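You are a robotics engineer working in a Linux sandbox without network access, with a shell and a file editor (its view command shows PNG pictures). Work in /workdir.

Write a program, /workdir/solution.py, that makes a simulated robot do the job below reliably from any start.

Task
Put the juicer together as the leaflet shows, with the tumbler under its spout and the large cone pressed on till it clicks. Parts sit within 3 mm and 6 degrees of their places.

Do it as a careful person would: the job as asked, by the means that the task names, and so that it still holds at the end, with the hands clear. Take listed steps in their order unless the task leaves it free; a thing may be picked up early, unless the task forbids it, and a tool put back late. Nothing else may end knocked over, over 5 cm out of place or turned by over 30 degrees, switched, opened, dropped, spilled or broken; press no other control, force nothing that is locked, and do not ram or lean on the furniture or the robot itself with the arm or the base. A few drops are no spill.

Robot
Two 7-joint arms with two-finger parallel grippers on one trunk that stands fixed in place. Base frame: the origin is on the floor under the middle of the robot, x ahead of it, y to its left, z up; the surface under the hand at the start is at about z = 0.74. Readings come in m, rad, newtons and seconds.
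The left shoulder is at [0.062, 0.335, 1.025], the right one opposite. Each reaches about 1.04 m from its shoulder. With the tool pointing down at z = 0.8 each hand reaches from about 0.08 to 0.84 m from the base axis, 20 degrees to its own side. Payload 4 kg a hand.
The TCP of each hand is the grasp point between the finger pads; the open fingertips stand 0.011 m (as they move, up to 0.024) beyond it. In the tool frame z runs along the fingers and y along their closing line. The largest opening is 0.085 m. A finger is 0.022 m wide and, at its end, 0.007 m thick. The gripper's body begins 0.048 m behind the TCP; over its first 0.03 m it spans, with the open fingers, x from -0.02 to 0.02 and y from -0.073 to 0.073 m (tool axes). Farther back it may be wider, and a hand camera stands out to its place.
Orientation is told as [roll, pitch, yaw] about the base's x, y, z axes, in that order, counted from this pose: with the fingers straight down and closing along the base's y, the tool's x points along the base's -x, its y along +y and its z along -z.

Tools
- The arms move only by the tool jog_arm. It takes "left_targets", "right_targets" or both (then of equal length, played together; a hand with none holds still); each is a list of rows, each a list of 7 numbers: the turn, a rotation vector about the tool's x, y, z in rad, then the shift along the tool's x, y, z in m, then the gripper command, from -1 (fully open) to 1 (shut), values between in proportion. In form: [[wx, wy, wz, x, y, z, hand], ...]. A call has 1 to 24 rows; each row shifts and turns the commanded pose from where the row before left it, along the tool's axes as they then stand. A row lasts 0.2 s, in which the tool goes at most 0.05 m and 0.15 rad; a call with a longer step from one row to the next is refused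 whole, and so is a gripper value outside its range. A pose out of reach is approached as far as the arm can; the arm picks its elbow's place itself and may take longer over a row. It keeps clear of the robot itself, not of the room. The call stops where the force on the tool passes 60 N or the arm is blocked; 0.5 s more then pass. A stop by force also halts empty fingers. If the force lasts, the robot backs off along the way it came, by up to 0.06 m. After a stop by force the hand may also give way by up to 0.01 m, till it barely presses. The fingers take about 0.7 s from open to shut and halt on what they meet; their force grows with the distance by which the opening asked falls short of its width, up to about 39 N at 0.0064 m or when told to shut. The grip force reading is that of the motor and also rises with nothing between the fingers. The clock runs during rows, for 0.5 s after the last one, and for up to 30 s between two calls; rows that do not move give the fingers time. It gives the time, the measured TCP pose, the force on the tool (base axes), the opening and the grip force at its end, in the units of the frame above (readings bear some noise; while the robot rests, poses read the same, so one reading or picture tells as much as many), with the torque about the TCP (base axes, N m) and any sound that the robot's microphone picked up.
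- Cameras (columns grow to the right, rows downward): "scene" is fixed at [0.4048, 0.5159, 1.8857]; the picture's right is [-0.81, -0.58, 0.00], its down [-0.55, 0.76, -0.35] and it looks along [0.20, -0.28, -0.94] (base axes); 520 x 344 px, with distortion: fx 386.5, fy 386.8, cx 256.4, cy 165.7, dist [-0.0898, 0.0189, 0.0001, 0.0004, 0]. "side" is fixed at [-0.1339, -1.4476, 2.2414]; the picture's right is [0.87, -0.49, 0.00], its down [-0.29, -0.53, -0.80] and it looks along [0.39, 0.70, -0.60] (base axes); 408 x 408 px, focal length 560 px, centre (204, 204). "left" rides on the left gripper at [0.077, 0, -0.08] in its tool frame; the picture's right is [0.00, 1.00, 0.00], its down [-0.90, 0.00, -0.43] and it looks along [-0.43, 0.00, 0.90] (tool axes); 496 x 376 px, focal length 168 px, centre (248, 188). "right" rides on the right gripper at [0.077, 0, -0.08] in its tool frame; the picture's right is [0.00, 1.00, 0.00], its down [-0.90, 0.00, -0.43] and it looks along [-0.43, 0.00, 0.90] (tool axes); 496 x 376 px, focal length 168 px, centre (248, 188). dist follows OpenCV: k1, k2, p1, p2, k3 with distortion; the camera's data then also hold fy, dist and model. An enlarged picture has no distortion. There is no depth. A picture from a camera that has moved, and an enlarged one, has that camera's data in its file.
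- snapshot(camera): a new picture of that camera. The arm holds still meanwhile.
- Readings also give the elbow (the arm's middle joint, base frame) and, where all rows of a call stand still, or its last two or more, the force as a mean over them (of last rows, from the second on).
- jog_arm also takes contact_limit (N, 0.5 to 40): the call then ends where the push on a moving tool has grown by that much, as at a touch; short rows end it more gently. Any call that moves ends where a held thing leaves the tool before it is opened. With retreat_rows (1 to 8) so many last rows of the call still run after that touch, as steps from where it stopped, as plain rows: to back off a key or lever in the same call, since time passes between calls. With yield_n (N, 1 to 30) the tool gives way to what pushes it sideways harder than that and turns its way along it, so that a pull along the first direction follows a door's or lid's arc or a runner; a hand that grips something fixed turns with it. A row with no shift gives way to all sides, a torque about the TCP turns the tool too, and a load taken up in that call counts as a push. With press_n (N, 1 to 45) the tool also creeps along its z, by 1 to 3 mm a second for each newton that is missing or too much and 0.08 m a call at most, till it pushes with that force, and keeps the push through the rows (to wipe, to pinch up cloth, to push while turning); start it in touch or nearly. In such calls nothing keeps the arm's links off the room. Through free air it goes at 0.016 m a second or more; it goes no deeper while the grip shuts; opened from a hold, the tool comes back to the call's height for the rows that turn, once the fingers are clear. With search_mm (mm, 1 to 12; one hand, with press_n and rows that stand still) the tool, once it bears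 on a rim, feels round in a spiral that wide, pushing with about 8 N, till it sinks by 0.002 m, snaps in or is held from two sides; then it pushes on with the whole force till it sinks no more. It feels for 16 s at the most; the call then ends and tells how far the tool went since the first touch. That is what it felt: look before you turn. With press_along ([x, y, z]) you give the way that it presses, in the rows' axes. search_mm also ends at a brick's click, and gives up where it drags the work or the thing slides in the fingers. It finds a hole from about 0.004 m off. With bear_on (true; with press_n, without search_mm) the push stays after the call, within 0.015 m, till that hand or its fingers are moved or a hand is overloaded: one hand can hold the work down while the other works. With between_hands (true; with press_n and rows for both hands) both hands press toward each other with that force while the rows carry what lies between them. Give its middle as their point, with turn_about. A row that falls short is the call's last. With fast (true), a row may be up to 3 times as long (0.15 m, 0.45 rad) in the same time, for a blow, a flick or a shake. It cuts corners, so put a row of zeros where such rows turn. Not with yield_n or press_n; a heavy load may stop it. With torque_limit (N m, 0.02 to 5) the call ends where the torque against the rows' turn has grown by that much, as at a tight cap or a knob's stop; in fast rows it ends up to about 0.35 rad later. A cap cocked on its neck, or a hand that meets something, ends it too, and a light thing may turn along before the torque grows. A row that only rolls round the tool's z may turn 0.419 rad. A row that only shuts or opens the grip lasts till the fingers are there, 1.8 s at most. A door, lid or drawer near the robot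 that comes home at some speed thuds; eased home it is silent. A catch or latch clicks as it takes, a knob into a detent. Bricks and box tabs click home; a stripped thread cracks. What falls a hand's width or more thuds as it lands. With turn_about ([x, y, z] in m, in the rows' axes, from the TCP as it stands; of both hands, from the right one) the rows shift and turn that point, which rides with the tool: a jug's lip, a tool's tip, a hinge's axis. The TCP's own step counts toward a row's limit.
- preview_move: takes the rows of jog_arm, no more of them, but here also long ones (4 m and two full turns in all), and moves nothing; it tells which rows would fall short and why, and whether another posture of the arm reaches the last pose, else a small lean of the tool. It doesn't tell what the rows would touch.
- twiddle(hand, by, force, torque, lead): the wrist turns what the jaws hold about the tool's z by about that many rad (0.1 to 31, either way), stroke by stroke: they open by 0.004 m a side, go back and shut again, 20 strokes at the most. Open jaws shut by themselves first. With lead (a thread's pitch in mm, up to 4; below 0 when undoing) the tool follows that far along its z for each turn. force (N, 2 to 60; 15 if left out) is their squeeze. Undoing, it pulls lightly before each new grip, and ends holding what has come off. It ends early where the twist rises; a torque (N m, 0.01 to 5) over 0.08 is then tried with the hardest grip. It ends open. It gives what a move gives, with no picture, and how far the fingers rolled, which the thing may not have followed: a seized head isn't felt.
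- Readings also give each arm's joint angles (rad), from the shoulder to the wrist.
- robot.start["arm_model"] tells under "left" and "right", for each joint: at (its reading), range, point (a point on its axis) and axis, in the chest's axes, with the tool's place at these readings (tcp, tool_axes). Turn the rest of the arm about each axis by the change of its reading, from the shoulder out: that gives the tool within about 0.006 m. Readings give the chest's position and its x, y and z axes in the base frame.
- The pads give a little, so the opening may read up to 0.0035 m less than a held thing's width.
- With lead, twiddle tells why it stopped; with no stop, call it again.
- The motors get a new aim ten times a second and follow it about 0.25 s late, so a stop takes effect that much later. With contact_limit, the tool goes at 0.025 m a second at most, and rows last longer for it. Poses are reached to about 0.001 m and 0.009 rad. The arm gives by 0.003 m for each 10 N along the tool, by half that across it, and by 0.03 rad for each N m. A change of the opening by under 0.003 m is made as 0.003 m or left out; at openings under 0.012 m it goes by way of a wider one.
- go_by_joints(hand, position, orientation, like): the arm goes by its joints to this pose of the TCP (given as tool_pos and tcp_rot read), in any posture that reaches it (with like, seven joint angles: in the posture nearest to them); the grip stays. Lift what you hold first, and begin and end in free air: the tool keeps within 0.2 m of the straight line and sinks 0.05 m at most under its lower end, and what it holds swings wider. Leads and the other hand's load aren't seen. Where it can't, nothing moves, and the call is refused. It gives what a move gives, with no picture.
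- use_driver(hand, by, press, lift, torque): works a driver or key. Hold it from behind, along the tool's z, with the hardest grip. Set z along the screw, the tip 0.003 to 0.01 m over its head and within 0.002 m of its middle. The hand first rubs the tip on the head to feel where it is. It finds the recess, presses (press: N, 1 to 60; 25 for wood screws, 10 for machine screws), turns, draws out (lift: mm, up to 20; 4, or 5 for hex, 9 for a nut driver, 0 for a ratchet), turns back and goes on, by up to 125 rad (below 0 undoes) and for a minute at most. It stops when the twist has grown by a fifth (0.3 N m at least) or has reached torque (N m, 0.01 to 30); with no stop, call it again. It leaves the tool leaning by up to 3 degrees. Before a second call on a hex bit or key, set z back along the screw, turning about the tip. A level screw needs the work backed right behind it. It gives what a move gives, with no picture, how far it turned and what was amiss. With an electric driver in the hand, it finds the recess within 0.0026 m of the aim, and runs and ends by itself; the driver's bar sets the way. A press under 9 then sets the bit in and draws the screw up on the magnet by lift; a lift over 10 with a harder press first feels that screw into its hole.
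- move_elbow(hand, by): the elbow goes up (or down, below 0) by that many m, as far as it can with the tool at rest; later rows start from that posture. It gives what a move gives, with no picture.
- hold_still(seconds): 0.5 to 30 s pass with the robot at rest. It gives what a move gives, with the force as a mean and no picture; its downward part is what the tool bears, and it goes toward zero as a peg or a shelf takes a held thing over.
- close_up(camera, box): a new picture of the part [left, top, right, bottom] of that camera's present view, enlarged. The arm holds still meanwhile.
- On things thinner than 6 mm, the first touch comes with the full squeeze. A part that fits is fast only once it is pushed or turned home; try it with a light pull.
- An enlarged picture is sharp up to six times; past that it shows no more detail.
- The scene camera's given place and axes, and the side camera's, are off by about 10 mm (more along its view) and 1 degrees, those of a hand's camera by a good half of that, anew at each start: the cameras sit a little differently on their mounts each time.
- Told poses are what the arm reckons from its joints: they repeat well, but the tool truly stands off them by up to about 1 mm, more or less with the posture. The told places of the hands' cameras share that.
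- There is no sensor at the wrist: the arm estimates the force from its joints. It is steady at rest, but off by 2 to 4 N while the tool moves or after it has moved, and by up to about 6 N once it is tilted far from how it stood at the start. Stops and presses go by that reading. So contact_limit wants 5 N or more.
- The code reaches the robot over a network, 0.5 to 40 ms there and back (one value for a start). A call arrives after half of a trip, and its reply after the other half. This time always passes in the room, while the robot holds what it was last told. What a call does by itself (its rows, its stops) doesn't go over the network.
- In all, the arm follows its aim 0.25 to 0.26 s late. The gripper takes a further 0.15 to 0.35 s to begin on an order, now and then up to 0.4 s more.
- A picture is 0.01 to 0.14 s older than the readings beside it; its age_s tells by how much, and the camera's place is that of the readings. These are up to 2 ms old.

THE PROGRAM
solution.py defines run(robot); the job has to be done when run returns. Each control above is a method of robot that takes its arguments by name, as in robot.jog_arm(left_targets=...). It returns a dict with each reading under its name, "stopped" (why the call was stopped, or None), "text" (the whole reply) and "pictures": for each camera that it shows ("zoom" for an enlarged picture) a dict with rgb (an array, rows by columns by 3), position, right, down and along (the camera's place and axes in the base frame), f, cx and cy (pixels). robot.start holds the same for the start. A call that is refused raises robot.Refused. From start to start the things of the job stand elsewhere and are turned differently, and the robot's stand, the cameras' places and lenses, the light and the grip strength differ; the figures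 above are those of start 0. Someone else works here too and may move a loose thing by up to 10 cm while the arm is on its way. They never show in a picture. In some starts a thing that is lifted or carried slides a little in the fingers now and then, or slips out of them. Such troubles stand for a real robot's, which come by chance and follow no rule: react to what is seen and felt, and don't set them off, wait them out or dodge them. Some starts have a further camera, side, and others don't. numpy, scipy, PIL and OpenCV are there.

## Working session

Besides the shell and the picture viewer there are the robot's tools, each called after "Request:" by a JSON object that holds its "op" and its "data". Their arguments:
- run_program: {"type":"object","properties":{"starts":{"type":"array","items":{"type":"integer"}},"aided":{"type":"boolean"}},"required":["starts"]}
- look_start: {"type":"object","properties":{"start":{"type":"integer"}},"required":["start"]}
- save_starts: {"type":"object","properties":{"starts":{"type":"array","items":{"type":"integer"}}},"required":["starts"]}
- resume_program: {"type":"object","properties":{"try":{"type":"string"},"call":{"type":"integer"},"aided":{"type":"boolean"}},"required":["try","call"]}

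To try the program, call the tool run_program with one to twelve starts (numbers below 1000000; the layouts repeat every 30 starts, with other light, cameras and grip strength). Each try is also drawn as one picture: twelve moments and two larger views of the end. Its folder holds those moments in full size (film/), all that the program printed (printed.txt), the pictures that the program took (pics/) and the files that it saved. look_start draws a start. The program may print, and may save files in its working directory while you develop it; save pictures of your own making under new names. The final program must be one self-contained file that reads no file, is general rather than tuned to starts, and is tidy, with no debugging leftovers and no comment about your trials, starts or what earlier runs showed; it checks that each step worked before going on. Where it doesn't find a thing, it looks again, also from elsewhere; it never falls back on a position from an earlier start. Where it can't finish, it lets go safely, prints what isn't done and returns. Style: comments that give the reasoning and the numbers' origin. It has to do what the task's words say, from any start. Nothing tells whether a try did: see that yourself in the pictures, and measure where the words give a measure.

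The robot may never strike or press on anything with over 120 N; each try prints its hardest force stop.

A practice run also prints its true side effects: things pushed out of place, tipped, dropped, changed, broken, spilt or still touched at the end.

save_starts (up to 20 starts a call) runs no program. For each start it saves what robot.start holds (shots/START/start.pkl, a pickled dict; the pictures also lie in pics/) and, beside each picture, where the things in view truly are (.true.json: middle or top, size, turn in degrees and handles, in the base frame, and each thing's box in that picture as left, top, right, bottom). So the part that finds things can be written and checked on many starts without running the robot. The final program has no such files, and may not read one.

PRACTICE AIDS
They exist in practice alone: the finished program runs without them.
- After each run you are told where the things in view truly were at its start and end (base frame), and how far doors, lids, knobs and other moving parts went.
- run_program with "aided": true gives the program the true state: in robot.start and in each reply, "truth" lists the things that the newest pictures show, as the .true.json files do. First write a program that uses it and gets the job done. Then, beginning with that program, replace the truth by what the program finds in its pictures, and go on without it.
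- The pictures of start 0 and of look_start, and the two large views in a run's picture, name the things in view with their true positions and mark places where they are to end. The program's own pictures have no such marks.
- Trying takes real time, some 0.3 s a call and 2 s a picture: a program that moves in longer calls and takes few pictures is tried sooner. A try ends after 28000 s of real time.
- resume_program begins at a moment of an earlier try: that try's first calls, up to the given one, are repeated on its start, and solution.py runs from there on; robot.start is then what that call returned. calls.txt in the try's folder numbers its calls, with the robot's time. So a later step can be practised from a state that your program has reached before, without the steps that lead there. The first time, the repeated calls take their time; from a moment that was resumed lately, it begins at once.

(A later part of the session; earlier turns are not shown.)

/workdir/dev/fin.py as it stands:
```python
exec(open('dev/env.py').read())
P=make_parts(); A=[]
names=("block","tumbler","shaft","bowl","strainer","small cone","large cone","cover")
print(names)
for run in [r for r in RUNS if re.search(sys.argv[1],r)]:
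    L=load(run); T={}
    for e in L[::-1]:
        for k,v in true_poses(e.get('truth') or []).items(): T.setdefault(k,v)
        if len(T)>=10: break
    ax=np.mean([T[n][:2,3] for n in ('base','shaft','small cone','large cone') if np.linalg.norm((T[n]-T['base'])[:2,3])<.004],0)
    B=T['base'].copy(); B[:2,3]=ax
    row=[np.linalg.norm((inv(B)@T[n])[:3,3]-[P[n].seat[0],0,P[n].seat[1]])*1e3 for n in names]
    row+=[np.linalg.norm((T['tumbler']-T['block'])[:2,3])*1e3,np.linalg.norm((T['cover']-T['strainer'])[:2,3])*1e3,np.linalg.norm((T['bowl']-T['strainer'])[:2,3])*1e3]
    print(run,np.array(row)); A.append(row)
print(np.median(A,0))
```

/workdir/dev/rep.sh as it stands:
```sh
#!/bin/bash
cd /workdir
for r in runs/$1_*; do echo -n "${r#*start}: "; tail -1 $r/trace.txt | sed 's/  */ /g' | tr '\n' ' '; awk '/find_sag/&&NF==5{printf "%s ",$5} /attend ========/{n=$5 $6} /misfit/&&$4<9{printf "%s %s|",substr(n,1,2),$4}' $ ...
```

Request:
{"op": "run_program", "data": {"starts": [167,168,169,180,181,182,183,184,185,186,187,188], "aided": true}}

```text
start 167: the program ran to its end; ended at 702 s after 423 calls; force stops 0; side effects: none; picture: runs/030_start167/film.png
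truly, at the start (base frame, m): juicer base middle [0.654, -0.105, 0.8], turned -122.0 degrees; drip block middle [0.587, 0.108, 0.748], turned -33.0 degrees; amber tumbler middle [0.456, -0.033, 0.774], turned -121.0 degrees; drive shaft middle [0.51, -0.262, 0.777], turned -122.0 degrees; juice bowl middle [0.766, 0.131, 0.764], turned -121.0 degrees; pulp strainer middle [0.677, -0.419, 0.76], turned -41.0 degrees; small cone middle [0.71, 0.332, 0.764], turned -76.0 degrees; dust cover middle [0.587, 0.355, 0.78], turned 177.0 degrees; large cone middle [0.477, -0.389, 0.771], turned -120.0 degrees; shaft stand middle [0.51, -0.262, 0.749], turned -122.0 degrees
truly, at the end (base frame, m): juicer base middle [0.612, -0.187, 0.8], turned -128.0 degrees; drip block middle [0.553, -0.141, 0.762], turned -128.0 degrees; amber tumbler middle [0.553, -0.141, 0.804], turned -144.0 degrees; drive shaft middle [0.64, -0.209, 0.878], turned -127.0 degrees; juice bowl middle [0.628, -0.2, 0.869], turned -127.0 degrees; pulp strainer middle [0.64, -0.208, 0.89], turned -19.0 degrees; small cone middle [0.641, -0.209, 0.9], turned 173.0 degrees; dust cover middle [0.64, -0.208, 0.936], turned 49.0 degrees; large cone middle [0.641, -0.209, 0.907], turned -96.0 degrees; shaft stand middle [0.51, -0.262, 0.749], turned -122.0 degrees

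start 168: the program ran to its end; ended at 619 s after 414 calls; force stops 0; side effects: none; picture: runs/030_start168/film.png
truly, at the start (base frame, m): juicer base middle [0.682, 0.067, 0.8], turned -89.0 degrees; drip block middle [0.479, 0.2, 0.748], turned -142.0 degrees; amber tumbler middle [0.717, -0.094, 0.774], turned -116.0 degrees; drive shaft middle [0.598, -0.155, 0.777], turned -120.0 degrees; juice bowl middle [0.691, 0.294, 0.764], turned -111.0 degrees; pulp strainer middle [0.691, -0.383, 0.76], turned -85.0 degrees; small cone middle [0.501, 0.069, 0.764], turned 151.0 degrees; dust cover middle [0.681, 0.508, 0.78], turned -167.0 degrees; large cone middle [0.64, -0.246, 0.771], turned 76.0 degrees; shaft stand middle [0.598, -0.155, 0.749], turned -120.0 degrees
truly, at the end (base frame, m): juicer base middle [0.682, 0.067, 0.8], turned -89.0 degrees; drip block middle [0.608, 0.065, 0.762], turned 91.0 degrees; amber tumbler middle [0.608, 0.065, 0.804], turned -101.0 degrees; drive shaft middle [0.718, 0.067, 0.878], turned -89.0 degrees; juice bowl middle [0.702, 0.067, 0.869], turned -91.0 degrees; pulp strainer middle [0.717, 0.067, 0.89], turned -84.0 degrees; small cone middle [0.719, 0.067, 0.9], turned 93.0 degrees; dust cover middle [0.717, 0.068, 0.936], turned 163.0 degrees; large cone middle [0.719, 0.067, 0.907], turned 166.0 degrees

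start 169: the program ran to its end; ended at 604 s after 379 calls; force stops 0; side effects: none; picture: runs/030_start169/film.png
truly, at the start (base frame, m): juicer base middle [0.707, 0.053, 0.8], turned -90.0 degrees; drip block middle [0.486, 0.171, 0.748], turned 32.0 degrees; amber tumbler middle [0.467, 0.069, 0.774], turned -31.0 degrees; drive shaft middle [0.515, -0.135, 0.777], turned -47.0 degrees; juice bowl middle [0.739, 0.24, 0.764], turned -112.0 degrees; pulp strainer middle [0.765, -0.193, 0.76], turned -66.0 degrees; small cone middle [0.595, 0.251, 0.764], turned -86.0 degrees; dust cover middle [0.468, 0.406, 0.78], turned -69.0 degrees; large cone middle [0.563, -0.291, 0.771], turned 71.0 degrees; shaft stand middle [0.515, -0.135, 0.749], turned -47.0 degrees
truly, at the end (base frame, m): juicer base middle [0.707, 0.053, 0.8], turned -90.0 degrees; drip block middle [0.633, 0.054, 0.762], turned -90.0 degrees; amber tumbler middle [0.634, 0.053, 0.804], turned -31.0 degrees; drive shaft middle [0.744, 0.053, 0.878], turned -30.0 degrees; juice bowl middle [0.728, 0.053, 0.869], turned -92.0 degrees; pulp strainer middle [0.743, 0.054, 0.89], turned -38.0 degrees; small cone middle [0.744, 0.053, 0.9], turned -150.0 degrees; dust cover middle [0.743, 0.054, 0.936], turned -170.0 degrees; large cone middle [0.744, 0.053, 0.907], turned 104.0 degrees

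start 180: the program ran to its end; ended at 639 s after 383 calls; force stops 0; side effects: none; picture: runs/030_start180/film.png
truly, at the start (base frame, m): juicer base middle [0.512, 0.249, 0.8], turned -129.0 degrees; drip block middle [0.554, 0.512, 0.748], turned 106.0 degrees; amber tumbler middle [0.511, 0.037, 0.774], turned 72.0 degrees; drive shaft middle [0.703, -0.175, 0.777], turned -106.0 degrees; juice bowl middle [0.771, 0.332, 0.764], turned -113.0 degrees; pulp strainer middle [0.922, -0.063, 0.76], turned 162.0 degrees; small cone middle [0.734, 0.052, 0.764], turned -164.0 degrees; dust cover middle [0.761, 0.569, 0.78], turned 136.0 degrees; large cone middle [0.623, 0.053, 0.771], turned 48.0 degrees; shaft stand middle [0.703, -0.175, 0.749], turned -106.0 degrees
truly, at the end (base frame, m): juicer base middle [0.512, 0.249, 0.8], turned -129.0 degrees; drip block middle [0.454, 0.295, 0.762], turned -129.0 degrees; amber tumbler middle [0.455, 0.295, 0.804], turned 93.0 degrees; drive shaft middle [0.54, 0.226, 0.878], turned -68.0 degrees; juice bowl middle [0.528, 0.236, 0.869], turned -129.0 degrees; pulp strainer middle [0.54, 0.227, 0.89], turned -116.0 degrees; small cone middle [0.54, 0.227, 0.9], turned -128.0 degrees; dust cover middle [0.539, 0.226, 0.936], turned 113.0 degrees; large cone middle [0.54, 0.227, 0.907], turned 66.0 degrees

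start 181: the program ran to its end; ended at 672 s after 450 calls; force stops 0; side effects: none; picture: runs/030_start181/film.png
truly, at the start (base frame, m): juicer base middle [0.677, -0.091, 0.8], turned -91.0 degrees; drip block middle [0.446, 0.046, 0.748], turned -11.0 degrees; amber tumbler middle [0.447, -0.048, 0.774], turned -117.0 degrees; drive shaft middle [0.497, -0.259, 0.777], turned -96.0 degrees; juice bowl middle [0.738, 0.116, 0.764], turned 73.0 degrees; pulp strainer middle [0.881, -0.283, 0.76], turned -82.0 degrees; small cone middle [0.475, 0.165, 0.764], turned 135.0 degrees; dust cover middle [0.611, 0.326, 0.78], turned 20.0 degrees; large cone middle [0.63, -0.37, 0.771], turned -132.0 degrees; shaft stand middle [0.497, -0.259, 0.749], turned -96.0 degrees
truly, at the end (base frame, m): juicer base middle [0.677, -0.091, 0.8], turned -91.0 degrees; drip block middle [0.603, -0.09, 0.762], turned 89.0 degrees; amber tumbler middle [0.602, -0.09, 0.804], turned -133.0 degrees; drive shaft middle [0.713, -0.091, 0.878], turned -31.0 degrees; juice bowl middle [0.697, -0.091, 0.869], turned -89.0 degrees; pulp strainer middle [0.712, -0.09, 0.89], turned -50.0 degrees; small cone middle [0.713, -0.091, 0.9], turned 149.0 degrees; dust cover middle [0.711, -0.091, 0.936], turned -99.0 degrees; large cone middle [0.713, -0.091, 0.907], turned -151.0 degrees; shaft stand middle [0.498, -0.259, 0.749], turned -96.0 degrees

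start 182: the program ran to its end; ended at 874 s after 532 calls; force stops 0; side effects: none; picture: runs/030_start182/film.png
truly, at the start (base frame, m): juicer base middle [0.671, 0.075, 0.8], turned -95.0 degrees; drip block middle [0.49, -0.015, 0.748], turned 29.0 degrees; amber tumbler middle [0.574, -0.263, 0.774], turned -75.0 degrees; drive shaft middle [0.468, -0.165, 0.777], turned -101.0 degrees; juice bowl middle [0.735, 0.264, 0.764], turned -118.0 degrees; pulp strainer middle [0.717, -0.096, 0.76], turned -93.0 degrees; small cone middle [0.412, 0.292, 0.764], turned -115.0 degrees; dust cover middle [0.747, 0.469, 0.78], turned -35.0 degrees; large cone middle [0.7, -0.254, 0.771], turned 33.0 degrees; shaft stand middle [0.468, -0.165, 0.749], turned -101.0 degrees
truly, at the end (base frame, m): juicer base middle [0.67, 0.075, 0.8], turned -95.0 degrees; drip block middle [0.595, 0.081, 0.762], turned 85.0 degrees; amber tumbler middle [0.596, 0.081, 0.804], turned -49.0 degrees; drive shaft middle [0.706, 0.072, 0.878], turned -96.0 degrees; juice bowl middle [0.69, 0.075, 0.869], turned -95.0 degrees; pulp strainer middle [0.706, 0.072, 0.89], turned -83.0 degrees; small cone middle [0.706, 0.073, 0.9], turned 26.0 degrees; dust cover middle [0.704, 0.073, 0.936], turned -65.0 degrees; large cone middle [0.706, 0.073, 0.907], turned 100.0 degrees

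start 183: the program ran to its end; ended at 525 s after 349 calls; force stops 0; side effects: none; picture: runs/030_start183/film.png
truly, at the start (base frame, m): juicer base middle [0.637, 0.071, 0.8], turned -84.0 degrees; drip block middle [0.412, 0.211, 0.748], turned -5.0 degrees; amber tumbler middle [0.522, 0.183, 0.774], turned -80.0 degrees; drive shaft middle [0.491, -0.056, 0.777], turned -85.0 degrees; juice bowl middle [0.686, 0.284, 0.764], turned -109.0 degrees; pulp strainer middle [0.802, -0.114, 0.76], turned -113.0 degrees; small cone middle [0.408, 0.315, 0.764], turned 86.0 degrees; dust cover middle [0.683, 0.463, 0.78], turned -92.0 degrees; large cone middle [0.645, -0.248, 0.771], turned 86.0 degrees; shaft stand middle [0.491, -0.056, 0.749], turned -85.0 degrees
truly, at the end (base frame, m): juicer base middle [0.637, 0.071, 0.8], turned -84.0 degrees; drip block middle [0.564, 0.063, 0.762], turned -83.0 degrees; amber tumbler middle [0.564, 0.062, 0.804], turned -88.0 degrees; drive shaft middle [0.673, 0.076, 0.878], turned -83.0 degrees; juice bowl middle [0.658, 0.073, 0.869], turned -84.0 degrees; pulp strainer middle [0.673, 0.075, 0.89], turned -91.0 degrees; small cone middle [0.673, 0.075, 0.9], turned 157.0 degrees; dust cover middle [0.673, 0.076, 0.936], turned -130.0 degrees; large cone middle [0.673, 0.075, 0.907], turned 67.0 degrees

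start 184: the program ran to its end; ended at 573 s after 381 calls; force stops 0; side effects: none; picture: runs/030_start184/film.png
truly, at the start (base frame, m): juicer base middle [0.622, -0.004, 0.8], turned -93.0 degrees; drip block middle [0.429, 0.0, 0.748], turned -79.0 degrees; amber tumbler middle [0.602, -0.164, 0.774], turned -102.0 degrees; drive shaft middle [0.612, -0.325, 0.777], turned -94.0 degrees; juice bowl middle [0.692, 0.183, 0.764], turned -120.0 degrees; pulp strainer middle [0.744, -0.191, 0.76], turned -12.0 degrees; small cone middle [0.434, 0.227, 0.764], turned -104.0 degrees; dust cover middle [0.687, 0.392, 0.78], turned 24.0 degrees; large cone middle [0.44, -0.209, 0.771], turned -162.0 degrees; shaft stand middle [0.612, -0.325, 0.749], turned -94.0 degrees
truly, at the end (base frame, m): juicer base middle [0.622, -0.004, 0.8], turned -93.0 degrees; drip block middle [0.548, 0.001, 0.762], turned 86.0 degrees; amber tumbler middle [0.548, 0.001, 0.804], turned -91.0 degrees; drive shaft middle [0.658, -0.007, 0.878], turned -95.0 degrees; juice bowl middle [0.642, -0.006, 0.869], turned -95.0 degrees; pulp strainer middle [0.658, -0.006, 0.89], turned -2.0 degrees; small cone middle [0.658, -0.007, 0.9], turned -156.0 degrees; dust cover middle [0.659, -0.006, 0.936], turned -26.0 degrees; large cone middle [0.658, -0.007, 0.907], turned -140.0 degrees; shaft stand middle [0.612, -0.325, 0.749], turned -94.0 degrees

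start 185: the program ran to its end; ended at 543 s after 365 calls; force stops 0; side effects: none; picture: runs/030_start185/film.png
truly, at the start (base frame, m): juicer base middle [0.681, 0.087, 0.8], turned -76.0 degrees; drip block middle [0.463, 0.199, 0.748], turned -14.0 degrees; amber tumbler middle [0.411, 0.023, 0.774], turned 50.0 degrees; drive shaft middle [0.506, -0.15, 0.777], turned -66.0 degrees; juice bowl middle [0.603, 0.287, 0.764], turned -95.0 degrees; pulp strainer middle [0.724, -0.129, 0.76], turned -100.0 degrees; small cone middle [0.429, 0.334, 0.764], turned -4.0 degrees; dust cover middle [0.563, 0.459, 0.78], turned -74.0 degrees; large cone middle [0.538, -0.331, 0.771], turned 22.0 degrees; shaft stand middle [0.506, -0.15, 0.749], turned -66.0 degrees
truly, at the end (base frame, m): juicer base middle [0.681, 0.087, 0.8], turned -76.0 degrees; drip block middle [0.609, 0.068, 0.762], turned -76.0 degrees; amber tumbler middle [0.609, 0.068, 0.804], turned 65.0 degrees; drive shaft middle [0.716, 0.095, 0.878], turned -16.0 degrees; juice bowl middle [0.701, 0.091, 0.869], turned -75.0 degrees; pulp strainer middle [0.716, 0.096, 0.89], turned -86.0 degrees; small cone middle [0.716, 0.095, 0.9], turned 103.0 degrees; dust cover middle [0.715, 0.095, 0.936], turned -59.0 degrees; large cone middle [0.716, 0.095, 0.907], turned 134.0 degrees

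start 186: the program ran to its end; ended at 619 s after 425 calls; force stops 0; side effects: none; picture: runs/030_start186/film.png
truly, at the start (base frame, m): juicer base middle [0.718, 0.098, 0.8], turned -84.0 degrees; drip block middle [0.536, 0.134, 0.748], turned -159.0 degrees; amber tumbler middle [0.567, -0.281, 0.774], turned -25.0 degrees; drive shaft middle [0.625, -0.165, 0.777], turned -75.0 degrees; juice bowl middle [0.752, 0.301, 0.764], turned -107.0 degrees; pulp strainer middle [0.864, -0.1, 0.76], turned -59.0 degrees; small cone middle [0.535, 0.253, 0.764], turned -129.0 degrees; dust cover middle [0.509, 0.445, 0.78], turned -168.0 degrees; large cone middle [0.681, -0.045, 0.771], turned 12.0 degrees; shaft stand middle [0.625, -0.165, 0.749], turned -75.0 degrees
truly, at the end (base frame, m): juicer base middle [0.718, 0.098, 0.8], turned -84.0 degrees; drip block middle [0.645, 0.09, 0.762], turned 96.0 degrees; amber tumbler middle [0.644, 0.09, 0.804], turned 42.0 degrees; drive shaft middle [0.753, 0.102, 0.878], turned -24.0 degrees; juice bowl middle [0.738, 0.1, 0.869], turned -85.0 degrees; pulp strainer middle [0.754, 0.102, 0.89], turned -36.0 degrees; small cone middle [0.754, 0.101, 0.9], turned -85.0 degrees; dust cover middle [0.754, 0.102, 0.936], turned -132.0 degrees; large cone middle [0.754, 0.101, 0.907], turned 21.0 degrees

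start 187: the program ran to its end; ended at 809 s after 496 calls; force stops 0; side effects: none; picture: runs/030_start187/film.png
truly, at the start (base frame, m): juicer base middle [0.635, 0.013, 0.8], turned -89.0 degrees; drip block middle [0.488, -0.14, 0.748], turned 83.0 degrees; amber tumbler middle [0.378, -0.208, 0.774], turned -152.0 degrees; drive shaft middle [0.537, -0.218, 0.777], turned -102.0 degrees; juice bowl middle [0.657, 0.223, 0.764], turned -98.0 degrees; pulp strainer middle [0.863, -0.103, 0.76], turned -83.0 degrees; small cone middle [0.79, 0.035, 0.764], turned -79.0 degrees; dust cover middle [0.616, 0.426, 0.78], turned -128.0 degrees; large cone middle [0.643, -0.291, 0.771], turned -40.0 degrees; shaft stand middle [0.537, -0.218, 0.749], turned -102.0 degrees
truly, at the end (base frame, m): juicer base middle [0.597, 0.013, 0.8], turned -88.0 degrees; drip block middle [0.523, 0.01, 0.762], turned 92.0 degrees; amber tumbler middle [0.524, 0.01, 0.804], turned -120.0 degrees; drive shaft middle [0.633, 0.014, 0.878], turned -149.0 degrees; juice bowl middle [0.616, 0.013, 0.869], turned -87.0 degrees; pulp strainer middle [0.632, 0.014, 0.89], turned -66.0 degrees; small cone middle [0.633, 0.014, 0.9], turned -88.0 degrees; dust cover middle [0.633, 0.014, 0.936], turned -157.0 degrees; large cone middle [0.633, 0.014, 0.907], turned -9.0 degrees; shaft stand middle [0.537, -0.218, 0.749], turned -102.0 degrees

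start 188: the program ran to its end; ended at 730 s after 484 calls; force stops 0; side effects: none; picture: runs/030_start188/film.png
truly, at the start (base frame, m): juicer base middle [0.683, 0.139, 0.8], turned -88.0 degrees; drip block middle [0.433, 0.408, 0.748], turned 3.0 degrees; amber tumbler middle [0.536, -0.212, 0.774], turned 105.0 degrees; drive shaft middle [0.587, -0.027, 0.777], turned -88.0 degrees; juice bowl middle [0.701, 0.325, 0.764], turned -111.0 degrees; pulp strainer middle [0.786, -0.123, 0.76], turned 57.0 degrees; small cone middle [0.452, 0.164, 0.764], turned -18.0 degrees; dust cover middle [0.686, 0.549, 0.78], turned 173.0 degrees; large cone middle [0.73, -0.334, 0.771], turned 122.0 degrees; shaft stand middle [0.587, -0.027, 0.749], turned -88.0 degrees
truly, at the end (base frame, m): juicer base middle [0.682, 0.139, 0.8], turned -88.0 degrees; drip block middle [0.609, 0.137, 0.762], turned 92.0 degrees; amber tumbler middle [0.609, 0.137, 0.804], turned 137.0 degrees; drive shaft middle [0.719, 0.14, 0.878], turned -88.0 degrees; juice bowl middle [0.703, 0.14, 0.869], turned -86.0 degrees; pulp strainer middle [0.718, 0.141, 0.89], turned 60.0 degrees; small cone middle [0.719, 0.14, 0.9], turned -88.0 degrees; dust cover middle [0.719, 0.141, 0.936], turned 145.0 degrees; large cone middle [0.719, 0.14, 0.907], turned -132.0 degrees
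```

```bash
cd /workdir && cp -r src dev/src_030 && dev/rep.sh 030 && python dev/fin.py '^030'; for r in runs/030_*; do echo $r; cat $r/printed.txt | head -8; done
```

```text
167:  423 702.0 END OK 1.2 real 1565 cpu 105 -0.1 1.7 bl 0.29|tu 0.11|sh 0.03|bo 0.14|st 0.09|sm 0.06|la 0.10|co 0.37|tu 0.04|
 97 227.1 TROUBLE in work_in it does not go down
168:  414 619.1 END OK 1.2 real 1413 cpu 108 -0.2 0.4 bl 0.36|tu 0.65|tu 0.22|sh 0.07|bo 0.28|st 0.11|sm 0.21|la 0.20|co 0.45|tu 0.55|
169:  379 604.1 END OK 1.1 real 1348 cpu 109 0.7 -0.7 bl 0.10|tu 0.06|sh 0.06|bo 0.31|st 0.13|sm 0.24|la 0.10|co 0.18|tu 0.09|
180:  383 639.5 END OK 1.0 real 1413 cpu 111 -0.5 0.3 bl 0.11|tu 0.36|sh 0.07|bo 0.10|st 0.26|sm 0.11|la 0.21|co 0.30|tu 0.30|
181:  450 671.8 END OK 2.1 real 1507 cpu 115 -0.5 0.2 bl 0.19|tu 0.27|sh 0.07|bo 0.28|st 0.22|sm 0.21|la 0.11|co 0.46|tu 0.62|
 222 347.5 TROUBLE in seat it slipped out of the fingers
 252 393.5 TROUBLE in seat it slipped out of the fingers
182:  532 874.0 END OK 2.2 real 2048 cpu 137 -0.6 -0.7 bl 0.37|tu 0.12|sh 0.12|bo 0.12|st 0.09|sm 0.16|la 0.07|co 0.46|tu 0.35|
 208 330.9 STOP stopped in row 3 (left hand): it sank and bears again, or is held from two sides; the commande
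 242 424.6 TROUBLE in work_in it does not go down
 342 564.2 TROUBLE in seat it slipped out of the fingers
183:  349 525.5 END OK 1.4 real 1224 cpu 98 -0.5 0.1 bl 0.25|tu 0.34|sh 0.14|bo 0.18|st 0.14|sm 0.02|la 0.09|co 0.23|tu 0.12|
184:  381 573.0 END OK 1.5 real 1313 cpu 101 -0.1 -1.0 bl 0.17|tu 0.10|sh 0.11|bo 0.11|st 0.15|sm 0.08|la 0.09|co 0.22|tu 0.41|
185:  365 543.1 END OK 1.2 real 1269 cpu 100 -0.1 -1.6 bl 0.20|tu 0.39|sh 0.19|bo 0.59|st 0.19|sm 0.05|la 0.09|co 0.25|tu 0.18|
186:  425 619.3 END OK 0.8 real 1422 cpu 100 -0.7 -0.3 bl 0.11|tu 0.44|sh 0.12|bo 0.19|st 0.10|sm 0.19|la 0.11|co 0.64|co 0.18|tu 0.12|
187:  496 808.6 END OK 1.1 real 1889 cpu 137 -0.1 -0.4 bl 0.24|tu 0.39|sh 0.03|bo 0.21|st 0.09|sm 0.16|la 0.19|co 0.25|tu 0.31|
 150 251.0 TROUBLE in seat it slipped out of the fingers
 265 455.2 STOP stopped in row 3 (left hand): it sank and bears again, or is held from two sides; the commande
 290 486.0 STOP stopped in row 3 (left hand): it sank and bears again, or is held from two sides; the commande
 298 499.2 STOP stopped in row 3 (left hand): it sank and bears again, or is held from two sides; the commande
 306 514.8 STOP stopped in row 3 (left hand): it sank and bears again, or is held from two sides; the commande
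 319 550.4 STOP stopped in row 3 (left hand): it sank and bears again, or is held from two sides; the commande
188:  484 730.3 END OK 1.3 real 1783 cpu 115 0.3 -0.3 bl 0.10|tu 0.53|sh 0.17|bo 0.40|st 0.22|sm 0.15|la 0.22|co 0.22|tu 0.14|
 49 120.6 TROUBLE in take it is no longer where it was
 217 350.2 STOP stopped in row 3 (left hand): it sank and bears again, or is held from two sides; the commande
 225 360.4 STOP stopped in row 3 (left hand): it sank and bears again, or is held from two sides; the commande
 230 373.2 STOP stopped in row 3 (left hand): it sank and bears again, or is held from two sides; the commande
 238 384.6 STOP stopped in row 3 (left hand): it sank and bears again, or is held from two sides; the commande
 245 402.4 STOP stopped in row 3 (left hand): it sank and bears again, or is held from two sides; the commande
 247 403.6 TROUBLE in work_in it does not go down
('block', 'tumbler', 'shaft', 'bowl', 'strainer', 'small cone', 'large cone', 'cover')
030_start167 [1.0 1.0 0.6 0.6 1.2 0.4 2.0 1.2 0.0 0.0 1.8]
030_start168 [0.6 0.6 0.5 0.7 1.5 0.5 2.1 1.7 0.0 1.0 1.0]
030_start169 [1.2 0.3 0.3 0.6 1.2 0.3 2.0 1.2 1.4 0.0 1.8]
030_start180 [1.0 0.9 0.6 0.8 0.4 0.4 2.0 1.2 1.0 1.4 1.2]
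030_start181 [0.8 1.3 0.2 0.4 1.5 0.2 2.0 2.0 1.0 1.4 1.2]
030_start182 [1.7 1.1 0.5 1.1 0.5 0.5 2.1 2.0 1.0 2.2 1.6]
030_start183 [0.8 1.8 0.8 1.1 0.2 0.2 2.0 0.8 1.0 1.0 1.0]
030_start184 [2.0 2.0 0.3 0.7 0.7 0.3 2.0 1.2 0.0 1.0 1.4]
030_start185 [0.6 0.6 0.2 0.5 0.8 0.2 2.0 1.0 0.0 1.4 1.0]
030_start186 [0.7 0.3 0.9 0.2 0.6 0.5 2.1 0.6 1.0 0.0 0.6]
030_start187 [0.2 1.0 0.1 1.0 1.0 0.1 2.0 0.1 1.0 1.0 0.2]
030_start188 [0.8 0.8 0.3 1.1 1.2 0.3 2.0 1.0 0.0 1.0 1.0]
[0.8 1.0 0.4 0.7 0.9 0.3 2.0 1.2 1.0 1.0 1.1]
runs/030_start167
runs/030_start168
runs/030_start169
runs/030_start180
runs/030_start181
runs/030_start182
runs/030_start183
runs/030_start184
runs/030_start185
runs/030_start186
runs/030_start187
runs/030_start188
```

```bash
cd /workdir && awk '$1>=70 && $1<=125' runs/030_start167/trace.txt | sed 's/  */ /g' | cut -c1-190
```

```text
 71 152.6 fit check_hold1 block 0.82 tilt 0.1/0 err [ 0.8 -0.3 -0.1] yaw -0.2 moved [ 0.2 -0.0 0.0]
 71 152.6 seat 
 73 157.0 fit check_hold1 block 0.84 tilt 0.4/0 err [-0.0 -1.1 -0.3] yaw -0.1 moved [-0.0 -0.0 0.0]
 74 157.0 fit sight_juicer1 base 0.64 tilt 0.0/0 err [1.8 1.5 0.0] yaw -4.8 moved [ 0.4 -0.9 0.0]
 75 159.3 work_in TRUE rel [130.2 1.3 33.0] yaw 1 tilt 0
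 79 180.2 lower 5.9 F [-0.8 -1.5 4.8] searched
 80 180.2 fit check_hold1 block 0.85 tilt 0.6/0 err [-0.1 -0.5 -0.1] yaw 0.1 moved [0.0 0.1 0.0]
 87 203.1 lower 6.0 F [-2.8 0.5 5.1] searched
 88 203.1 fit check_hold1 block 0.85 tilt 0.4/0 err [ 0.2 -1.2 0.0] yaw -0.6 moved [-0.0 -0.0 0.0]
 95 226.2 lower 6.0 F [-2.1 -1.2 3.4] searched
 96 226.2 fit check_hold1 block 0.85 tilt 0.5/0 err [ 0.5 -0.7 0.0] yaw -0.5 moved [-0.0 0.0 0.0]
 97 227.1 TROUBLE in work_in it does not go down
 98 227.1 set_down 
 101 233.4 fit check_hold1 block 0.84 tilt 0.4/1 err [ 0.5 -1.2 -0.3] yaw -0.4 moved [-0.0 -0.0 0.0]
 103 237.3 lower 0.0 F [-0.5 0.1 -2.7] 
 107 242.1 examine base
 109 244.2 fit confirm1 base 0.82 tilt 0.0/0 err [-0.7 -0.0 0.0] yaw 0.4 moved [-0.5 0.9 0.0]
 109 244.2 examine block
 111 246.8 fit confirm1 block 0.82 tilt 0.0/0 err [-0.5 -0.3 -0.0] yaw -0.0 moved [-0.5 0.7 0.0]
 111 246.8 misfit 61.67 
 111 246.8 examine base
 113 249.9 fit confirm1 base 0.82 tilt 0.0/0 err [-0.8 -0.4 0.0] yaw 0.4 moved [-0.0 -0.3 0.0]
 113 249.9 take left lean 15/15
 116 253.5 fit measure1 block 0.83 tilt 0.0/0 err [ 0.1 -0.2 0.0] yaw -0.0 moved [0.6 0.0 0.0]
 123 258.6 fit measure1 block 0.78 tilt 0.0/0 err [ 0.0 -0.8 0.0] yaw -0.0 moved [-0.0 -0.5 0.0]
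 124 260.5 take gap 54.0
```

```bash
cd /workdir && awk '$1>=170 && $1<=275' runs/030_start182/trace.txt | sed 's/  */ /g' | cut -c1-190; cat dev/hooks.py
```

```text
 170 283.0 work_in TRUE rel [ 0.9 -0.2 185.0] yaw 2 tilt 0
 174 292.1 lower 5.3 F [-1.6 0.1 0.9] 
 175 292.1 fit check_hold1 bowl 0.63 tilt 5.6/5 err [-0.1 2.2 0.3] yaw -7.6 moved [-1.8 0.5 0.5]
 179 297.2 lower 5.6 F [-1.1 0.0 0.8] 
 180 297.2 fit check_hold1 bowl 0.67 tilt 5.9/6 err [-0.5 1.7 0.4] yaw -7.5 moved [-1.4 0.5 0.3]
 186 303.4 lower 7.7 F [-0.6 0.5 0.5] 
 187 303.4 fit check_hold1 bowl 0.62 tilt 0.5/4 err [-0.7 2.3 -1.3] yaw -7.6 moved [-0.1 0.1 -0.0]
 193 309.2 lower 7.2 F [-1.1 1.5 1.0] 
 194 309.2 fit check_hold1 bowl 0.68 tilt 4.3/4 err [-0.1 2.3 0.5] yaw -7.7 moved [-0.9 0.3 0.2]
 200 315.9 lower 9.8 F [-1.4 0.1 -0.8] 
 201 315.9 fit check_hold1 bowl 0.66 tilt 0.2/2 err [-0.8 3.0 -0.1] yaw -7.7 moved [-0.2 0.1 0.0]
 208 330.9 STOP stopped in row 3 (left hand): it sank and bears again, or is held from two sides; the commanded pose is now th
 208 330.9 lower 5.3 F [-0.2 -0.1 0.9] searched
 209 330.9 fit check_hold1 bowl 0.69 tilt 5.5/5 err [-0.2 2.1 0.2] yaw -7.3 moved [-1.2 0.5 0.6]
 216 354.2 lower 8.1 F [-1.2 1.7 8.5] searched
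 217 354.2 fit check_hold1 bowl 0.60 tilt 0.3/3 err [-1.7 2.3 -0.9] yaw -7.5 moved [-0.7 0.2 0.0]
 224 376.8 lower 7.9 F [-0.3 -0.3 8.4] searched
 225 376.8 fit check_hold1 bowl 0.59 tilt 0.7/3 err [-1.1 2.4 -1.1] yaw -7.7 moved [-0.0 0.0 0.0]
 232 400.4 lower 8.2 F [ 1.4 -0.4 9.2] searched
 233 400.4 fit check_hold1 bowl 0.58 tilt 0.7/3 err [-1.6 2.5 -0.8] yaw -7.5 moved [-0.0 0.0 0.0]
 240 423.5 lower 7.7 F [ 0.1 -2.0 7.4] searched
 241 423.5 fit check_hold1 bowl 0.67 tilt 3.6/3 err [-0.2 1.5 -0.1] yaw -7.8 moved [-0.2 0.1 0.3]
 242 424.6 TROUBLE in work_in it does not go down
 243 424.6 set_down 
 246 431.1 fit check_hold1 bowl 0.79 tilt 0.3/0 err [2.5 0.2 1.0] yaw -7.8 moved [0.1 0.1 0.0]
 248 434.5 lower 0.5 F [-0.6 -1.1 1.5] 
 252 440.3 examine base
 254 443.4 fit confirm1 base 0.73 tilt 0.0/0 err [-0.8 0.6 0.0] yaw 0.5 moved [-0.6 0.8 0.0]
 254 443.4 examine bowl
 256 446.4 fit confirm1 bowl 0.76 tilt 0.0/0 err [-0.7 -0.1 -0.0] yaw 0.3 moved [0.3 3.0 0.0]
 256 446.4 misfit 33.71 
 256 446.4 examine base
 258 449.9 fit confirm1 base 0.72 tilt 0.0/0 err [-0.7 0.2 0.0] yaw 0.3 moved [ 0.1 -0.5 0.0]
 258 449.9 take left lean 15/15
 261 455.0 fit measure1 bowl 0.81 tilt 0.0/0 err [-0.2 0.5 0.0] yaw 0.3 moved [0.5 0.6 0.0]
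 267 459.5 fit measure1 bowl 0.84 tilt 0.0/0 err [-0.4 0.1 0.0] yaw 0.3 moved [-0.2 -0.4 0.0]
 268 461.5 take gap 31.5
 270 462.4 fit check_hold1 bowl 0.85 tilt 0.1/0 err [-0.2 -0.6 0.4] yaw 0.3 moved [-0.1 -0.0 0.0]
 270 462.4 seat 
 272 467.7 fit check_hold1 bowl 0.66 tilt 0.4/1 err [-0.9 -0.8 -0.1] yaw 0.3 moved [-0.0 -0.1 0.0]
 273 467.7 work_in TRUE rel [ 0.9 0.3 185.0] yaw 0 tilt 1
_HOOKS='''
_wrap(Workplace,'calibrate'); _wrap(Workplace,'survey',lambda s,a,*x:a.side); _wrap(Workplace,'look_round',lambda s,c,r,*a:f'{c*1e3} {r}')
_wrap(Workplace,'candidates',None,lambda r,s,p,v,c,sp,*a,**k:f'{p.name} {len(r)} {_SC[0]} z{sp[2]} {_err(p,r[0]) if r else None}')
_wrap(Workplace,'fit',None,lambda r,s,v,p,*a:f'{TAG[0].split("/")[-1].split(":")[0]}{len(v)} {p.name} {r[1]:.2f} {_err(p,r[0])} moved {(r[0][:3,3]-p.pose[:3,3])*1e3}')
_wrap(Workplace,'measure'); _wrap(Workplace,'sight_juicer'); _wrap(Workplace,'confirm',None,None); _wrap(Job,'check_hold'); _wrap(Workplace,'glance')
_wrap(Workplace,'examine',lambda s,p,*a:p.name)
_wrap(Job,'attend',lambda s,p,**k:'======== '+p.name+' early'*len(k))
_wrap(Job,'misfit',None,lambda r,s,p:f'{r:.2f} '+(_rel(p.name) if r<9 else ''))
[_wrap(Job,_n,None,lambda r,*a:_plan(r)) for _n in ('plan_relay','plan_room','plan_nudge')]; _wrap(Job,'shove',lambda s,a,p,pl:p.name,lambda r,s,a,p,pl:f'{(p.pose-pl.goal)[:3,3]*1e3}')
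_wrap(Job,'take',lambda s,a,p,g:f'{a.side} lean {_lean(g)}/{_lean(p.pose@g)}',lambda r,s,a,p,g:f'gap {a.gap*1e3:.1f}')
_wrap(Job,'seat',lambda s,a,*x:''); _wrap(Job,'set_down',lambda s,a,*x:''); _wrap(Job,'back_off')
_wrap(Job,'work_in',lambda s,a,*x:_rel(a.load.name),lambda r,s,a,g,h:f'{((a.pose@a.hold)[:3,3]-g[:3,3])*1e3}')
_wrap(Job,'lower',None,lambda r,s,a,*g:f'{r*1e3:.1f} F {a.force} '+('searched' if 'search_mm' in LOG[-1]['kw'] else ''))
_wrap(Workplace,'find_sag',None,lambda r,s,a:f'{a.side} {a.sag*1e3:.1f}'); _wrap(Job,'click',lambda *a:'',lambda *a:'ok'); _wrap(Arm,'unwind',lambda s:s.side)
_scan=scan; _SC=[0]
def scan(*a):
    r=_scan(*a); _SC[0]='/'.join(f'{x[0]:.2f}'[1:] for x in r[:2]); return r
def _lean(g): return round(np.degrees(np.arctan2(g[2,0],-g[2,2])))
def _plan(pl): return pl and f'{pl.side} cost {pl.cost:.1f} lean {_lean(pl.grasp)} goal {pl.goal[:3,3]*1e3} tilt {np.degrees(tilt_of(pl.goal)):.0f}'
'''
```

```bash
cd /workdir && awk '$1>=148 && $1<=171' runs/030_start182/trace.txt | sed 's/  */ /g' | cut -c1-190; echo; awk '$1>=150 && $1<=200' runs/030_start188/trace.txt | sed 's/  */ /g' | cut -c1-190; echo;  awk '$1>=20 && $1<=71' runs/030_start167/trace.txt | sed 's/  */ /g' | cut -c1-190
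```

```text
 149 258.8 fit sight_juicer1 base 0.75 tilt 0.0/0 err [-1.2 0.2 0.0] yaw 0.3 moved [-1.0 0.0 0.0]
 150 258.8 fit confirm1 shaft 0.73 tilt 0.0/0 err [-0.7 -0.3 0.0] yaw -0.7 moved [-0.3 0.5 0.0]
 150 258.8 misfit 0.12 TRUE rel [ -0.0 -1.1 105.0] yaw 1 tilt 0
 150 258.8 attend ======== bowl
 150 258.8 examine bowl
 152 261.6 fit confirm1 bowl 0.78 tilt 0.0/0 err [-0.2 -0.4 0.0] yaw -0.1 moved [-0.7 0.4 0.0]
 152 261.6 misfit 26.94 
 152 261.6 examine base
 154 265.0 fit confirm1 base 0.70 tilt 0.0/0 err [-1.2 -0.1 0.0] yaw 0.3 moved [-0.3 -0.5 0.0]
 154 265.0 take left lean 15/15
 157 269.5 fit measure1 bowl 0.77 tilt 0.0/0 err [-0.3 -0.4 0.0] yaw -0.1 moved [-0.1 -0.0 0.0]
 164 275.3 fit measure1 bowl 0.66 tilt 0.0/0 err [-0.0 -0.7 0.0] yaw -0.1 moved [ 0.3 -0.2 0.0]
 165 276.8 take gap 31.9
 167 277.8 fit check_hold1 bowl 0.67 tilt 0.0/0 err [-0.3 -0.9 -0.4] yaw -0.1 moved [-0.1 -0.1 0.0]
 167 277.8 seat 
 169 283.0 fit check_hold1 bowl 0.67 tilt 0.3/0 err [-0.7 0.3 0.1] yaw -1.6 moved [-0.3 0.0 0.0]
 170 283.0 work_in TRUE rel [ 0.9 -0.2 185.0] yaw 2 tilt 0

 152 255.9 lower -0.0 F [-0.6 -1.1 0.2] 
 152 255.9 work_in [ 0.2 -0.2 -0.0]
 157 261.3 examine shaft
 159 262.9 fit sight_juicer1 base 0.82 tilt 0.0/0 err [-1.1 1.4 0.0] yaw 0.1 moved [-0.4 0.5 0.0]
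 160 262.9 fit confirm1 shaft 0.78 tilt 0.0/0 err [-1.1 0.5 0.0] yaw 0.3 moved [-0.4 -0.7 0.0]
 160 262.9 misfit 0.17 TRUE rel [ -0.0 0.3 105.0] yaw 0 tilt 0
 160 262.9 attend ======== bowl
 160 262.9 examine bowl
 162 265.6 fit confirm1 bowl 0.80 tilt 0.0/0 err [-0.6 0.2 0.0] yaw 0.2 moved [-2.8 -1.3 0.0]
 162 265.6 misfit 25.49 
 162 265.6 examine base
 164 268.3 fit confirm1 base 0.77 tilt 0.0/0 err [0.2 1.9 0.0] yaw 0.1 moved [1.3 1.1 0.0]
 164 268.3 take left lean 10/10
 167 272.0 fit measure1 bowl 0.82 tilt 0.0/0 err [-0.2 0.4 0.0] yaw 0.2 moved [0.4 0.2 0.0]
 174 276.9 fit measure1 bowl 0.74 tilt 0.0/0 err [-0.7 0.2 0.0] yaw 0.2 moved [-0.5 -0.3 0.0]
 175 278.6 take gap 32.1
 177 279.5 fit check_hold1 bowl 0.73 tilt 0.0/0 err [-0.1 0.1 -0.8] yaw 0.2 moved [ 0.1 -0.2 0.0]
 177 279.5 seat 
 179 285.6 fit check_hold1 bowl 0.67 tilt 0.1/0 err [-0.0 0.3 -0.6] yaw -0.1 moved [-0.0 0.0 0.0]
 180 285.6 work_in TRUE rel [ -0.1 -1.3 187.0] yaw 0 tilt 0
 186 312.3 lower 4.5 F [-1.2 -1.9 7.4] searched
 187 312.3 fit check_hold1 bowl 0.71 tilt 5.5/6 err [-0.7 2.2 -0.3] yaw -7.0 moved [-2.3 0.4 0.8]
 193 317.9 lower 10.8 F [-1.1 -3.0 2.5] 
 194 317.9 fit check_hold1 bowl 0.69 tilt 0.3/1 err [-0.6 3.3 -0.2] yaw -7.9 moved [ 0.1 -0.1 0.0]
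 200 324.3 lower 10.1 F [ 0.3 -1.2 2.0] 

 24 42.7 survey right
 32 59.2 candidates base 1 z0 tilt 0.0/0 err [ 0.7 0.6 -0.0] yaw 0.3
 32 59.2 candidates cover 1 z0 tilt 0.0/0 err [0.9 0.1 0.0]
 32 59.2 candidates bowl 1 z0 tilt 0.0/0 err [ 1.7 -0.3 0.0] yaw 0.7
 32 59.2 candidates strainer 1 z0 tilt 0.0/0 err [0.1 0.1 0.0]
 32 59.2 candidates tumbler 1 z0 tilt 0.0/0 err [0.7 0.7 0.0]
 32 59.2 candidates large cone 1 z0 tilt 0.0/0 err [0.2 1.0 0.0]
 32 59.2 candidates small cone 1 z0 tilt 0.0/0 err [ 0.6 -1.2 0.0] yaw -14.0
 32 59.2 candidates stand 1 z0 tilt 0.0/0 err [0.3 0.8 0.0]
 32 59.2 candidates block 1 z0 tilt 0.0/0 err [ 1.5 -0.3 0.0] yaw 0.6
 32 59.2 examine base
 34 93.6 fit confirm1 base 0.85 tilt 0.0/0 err [-0.4 0.3 -0.0] yaw 0.3 moved [-1.1 -0.4 0.0]
 35 93.6 find_sag right -0.1
 35 93.6 examine base
 38 101.4 fit confirm1 base 0.81 tilt 0.0/0 err [ 0.4 -0.8 0.0] yaw 0.7 moved [ 0.9 -0.9 0.0]
 39 101.4 find_sag left 1.7
 39 101.4 attend ======== base
 39 101.4 examine base
 41 103.0 fit confirm1 base 0.84 tilt 0.0/0 err [-0.0 -0.3 0.0] yaw 0.2 moved [-0.2 0.4 0.0]
 41 103.0 attend ======== block
 41 103.0 examine block
 43 107.1 fit confirm1 block 0.82 tilt 0.0/0 err [0.8 0.1 0.0] yaw -0.1 moved [-0.7 0.4 0.0]
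 43 107.1 misfit 58.12 
 43 107.1 examine base
 46 111.3 fit confirm1 base 0.01 tilt 0.0/0 err [51.5 89.1 0.0] yaw 15.5 moved [12.2 12.6 0.0]
 48 115.1 fit confirm2 base 0.00 tilt 0.0/0 err [51.5 88.8 0.0] yaw 15.6 moved [12.2 12.4 0.0]
 48 115.1 look_round [ 647.6 -101.4 740.0] 0.2
 55 130.7 fit examine3 base 0.87 tilt 0.0/0 err [-0.5 0.4 0.0] yaw 0.1 moved [-44.7 -84.4 0.0]
 58 138.8 fit confirm1 base 0.81 tilt 0.0/0 err [-0.7 -0.1 0.0] yaw 0.5 moved [-0.0 -0.4 0.0]
 58 138.8 take left lean 15/15
 61 144.4 fit measure1 block 0.85 tilt 0.0/0 err [ 1.1 -0.7 0.0] yaw -0.1 moved [ 0.3 -0.7 0.0]
 68 149.6 fit measure1 block 0.76 tilt 0.0/0 err [ 1.0 -0.7 0.0] yaw -0.1 moved [-0.1 -0.1 0.0]
 69 151.6 take gap 54.0
 71 152.6 fit check_hold1 block 0.82 tilt 0.1/0 err [ 0.8 -0.3 -0.1] yaw -0.2 moved [ 0.2 -0.0 0.0]
 71 152.6 seat 
```

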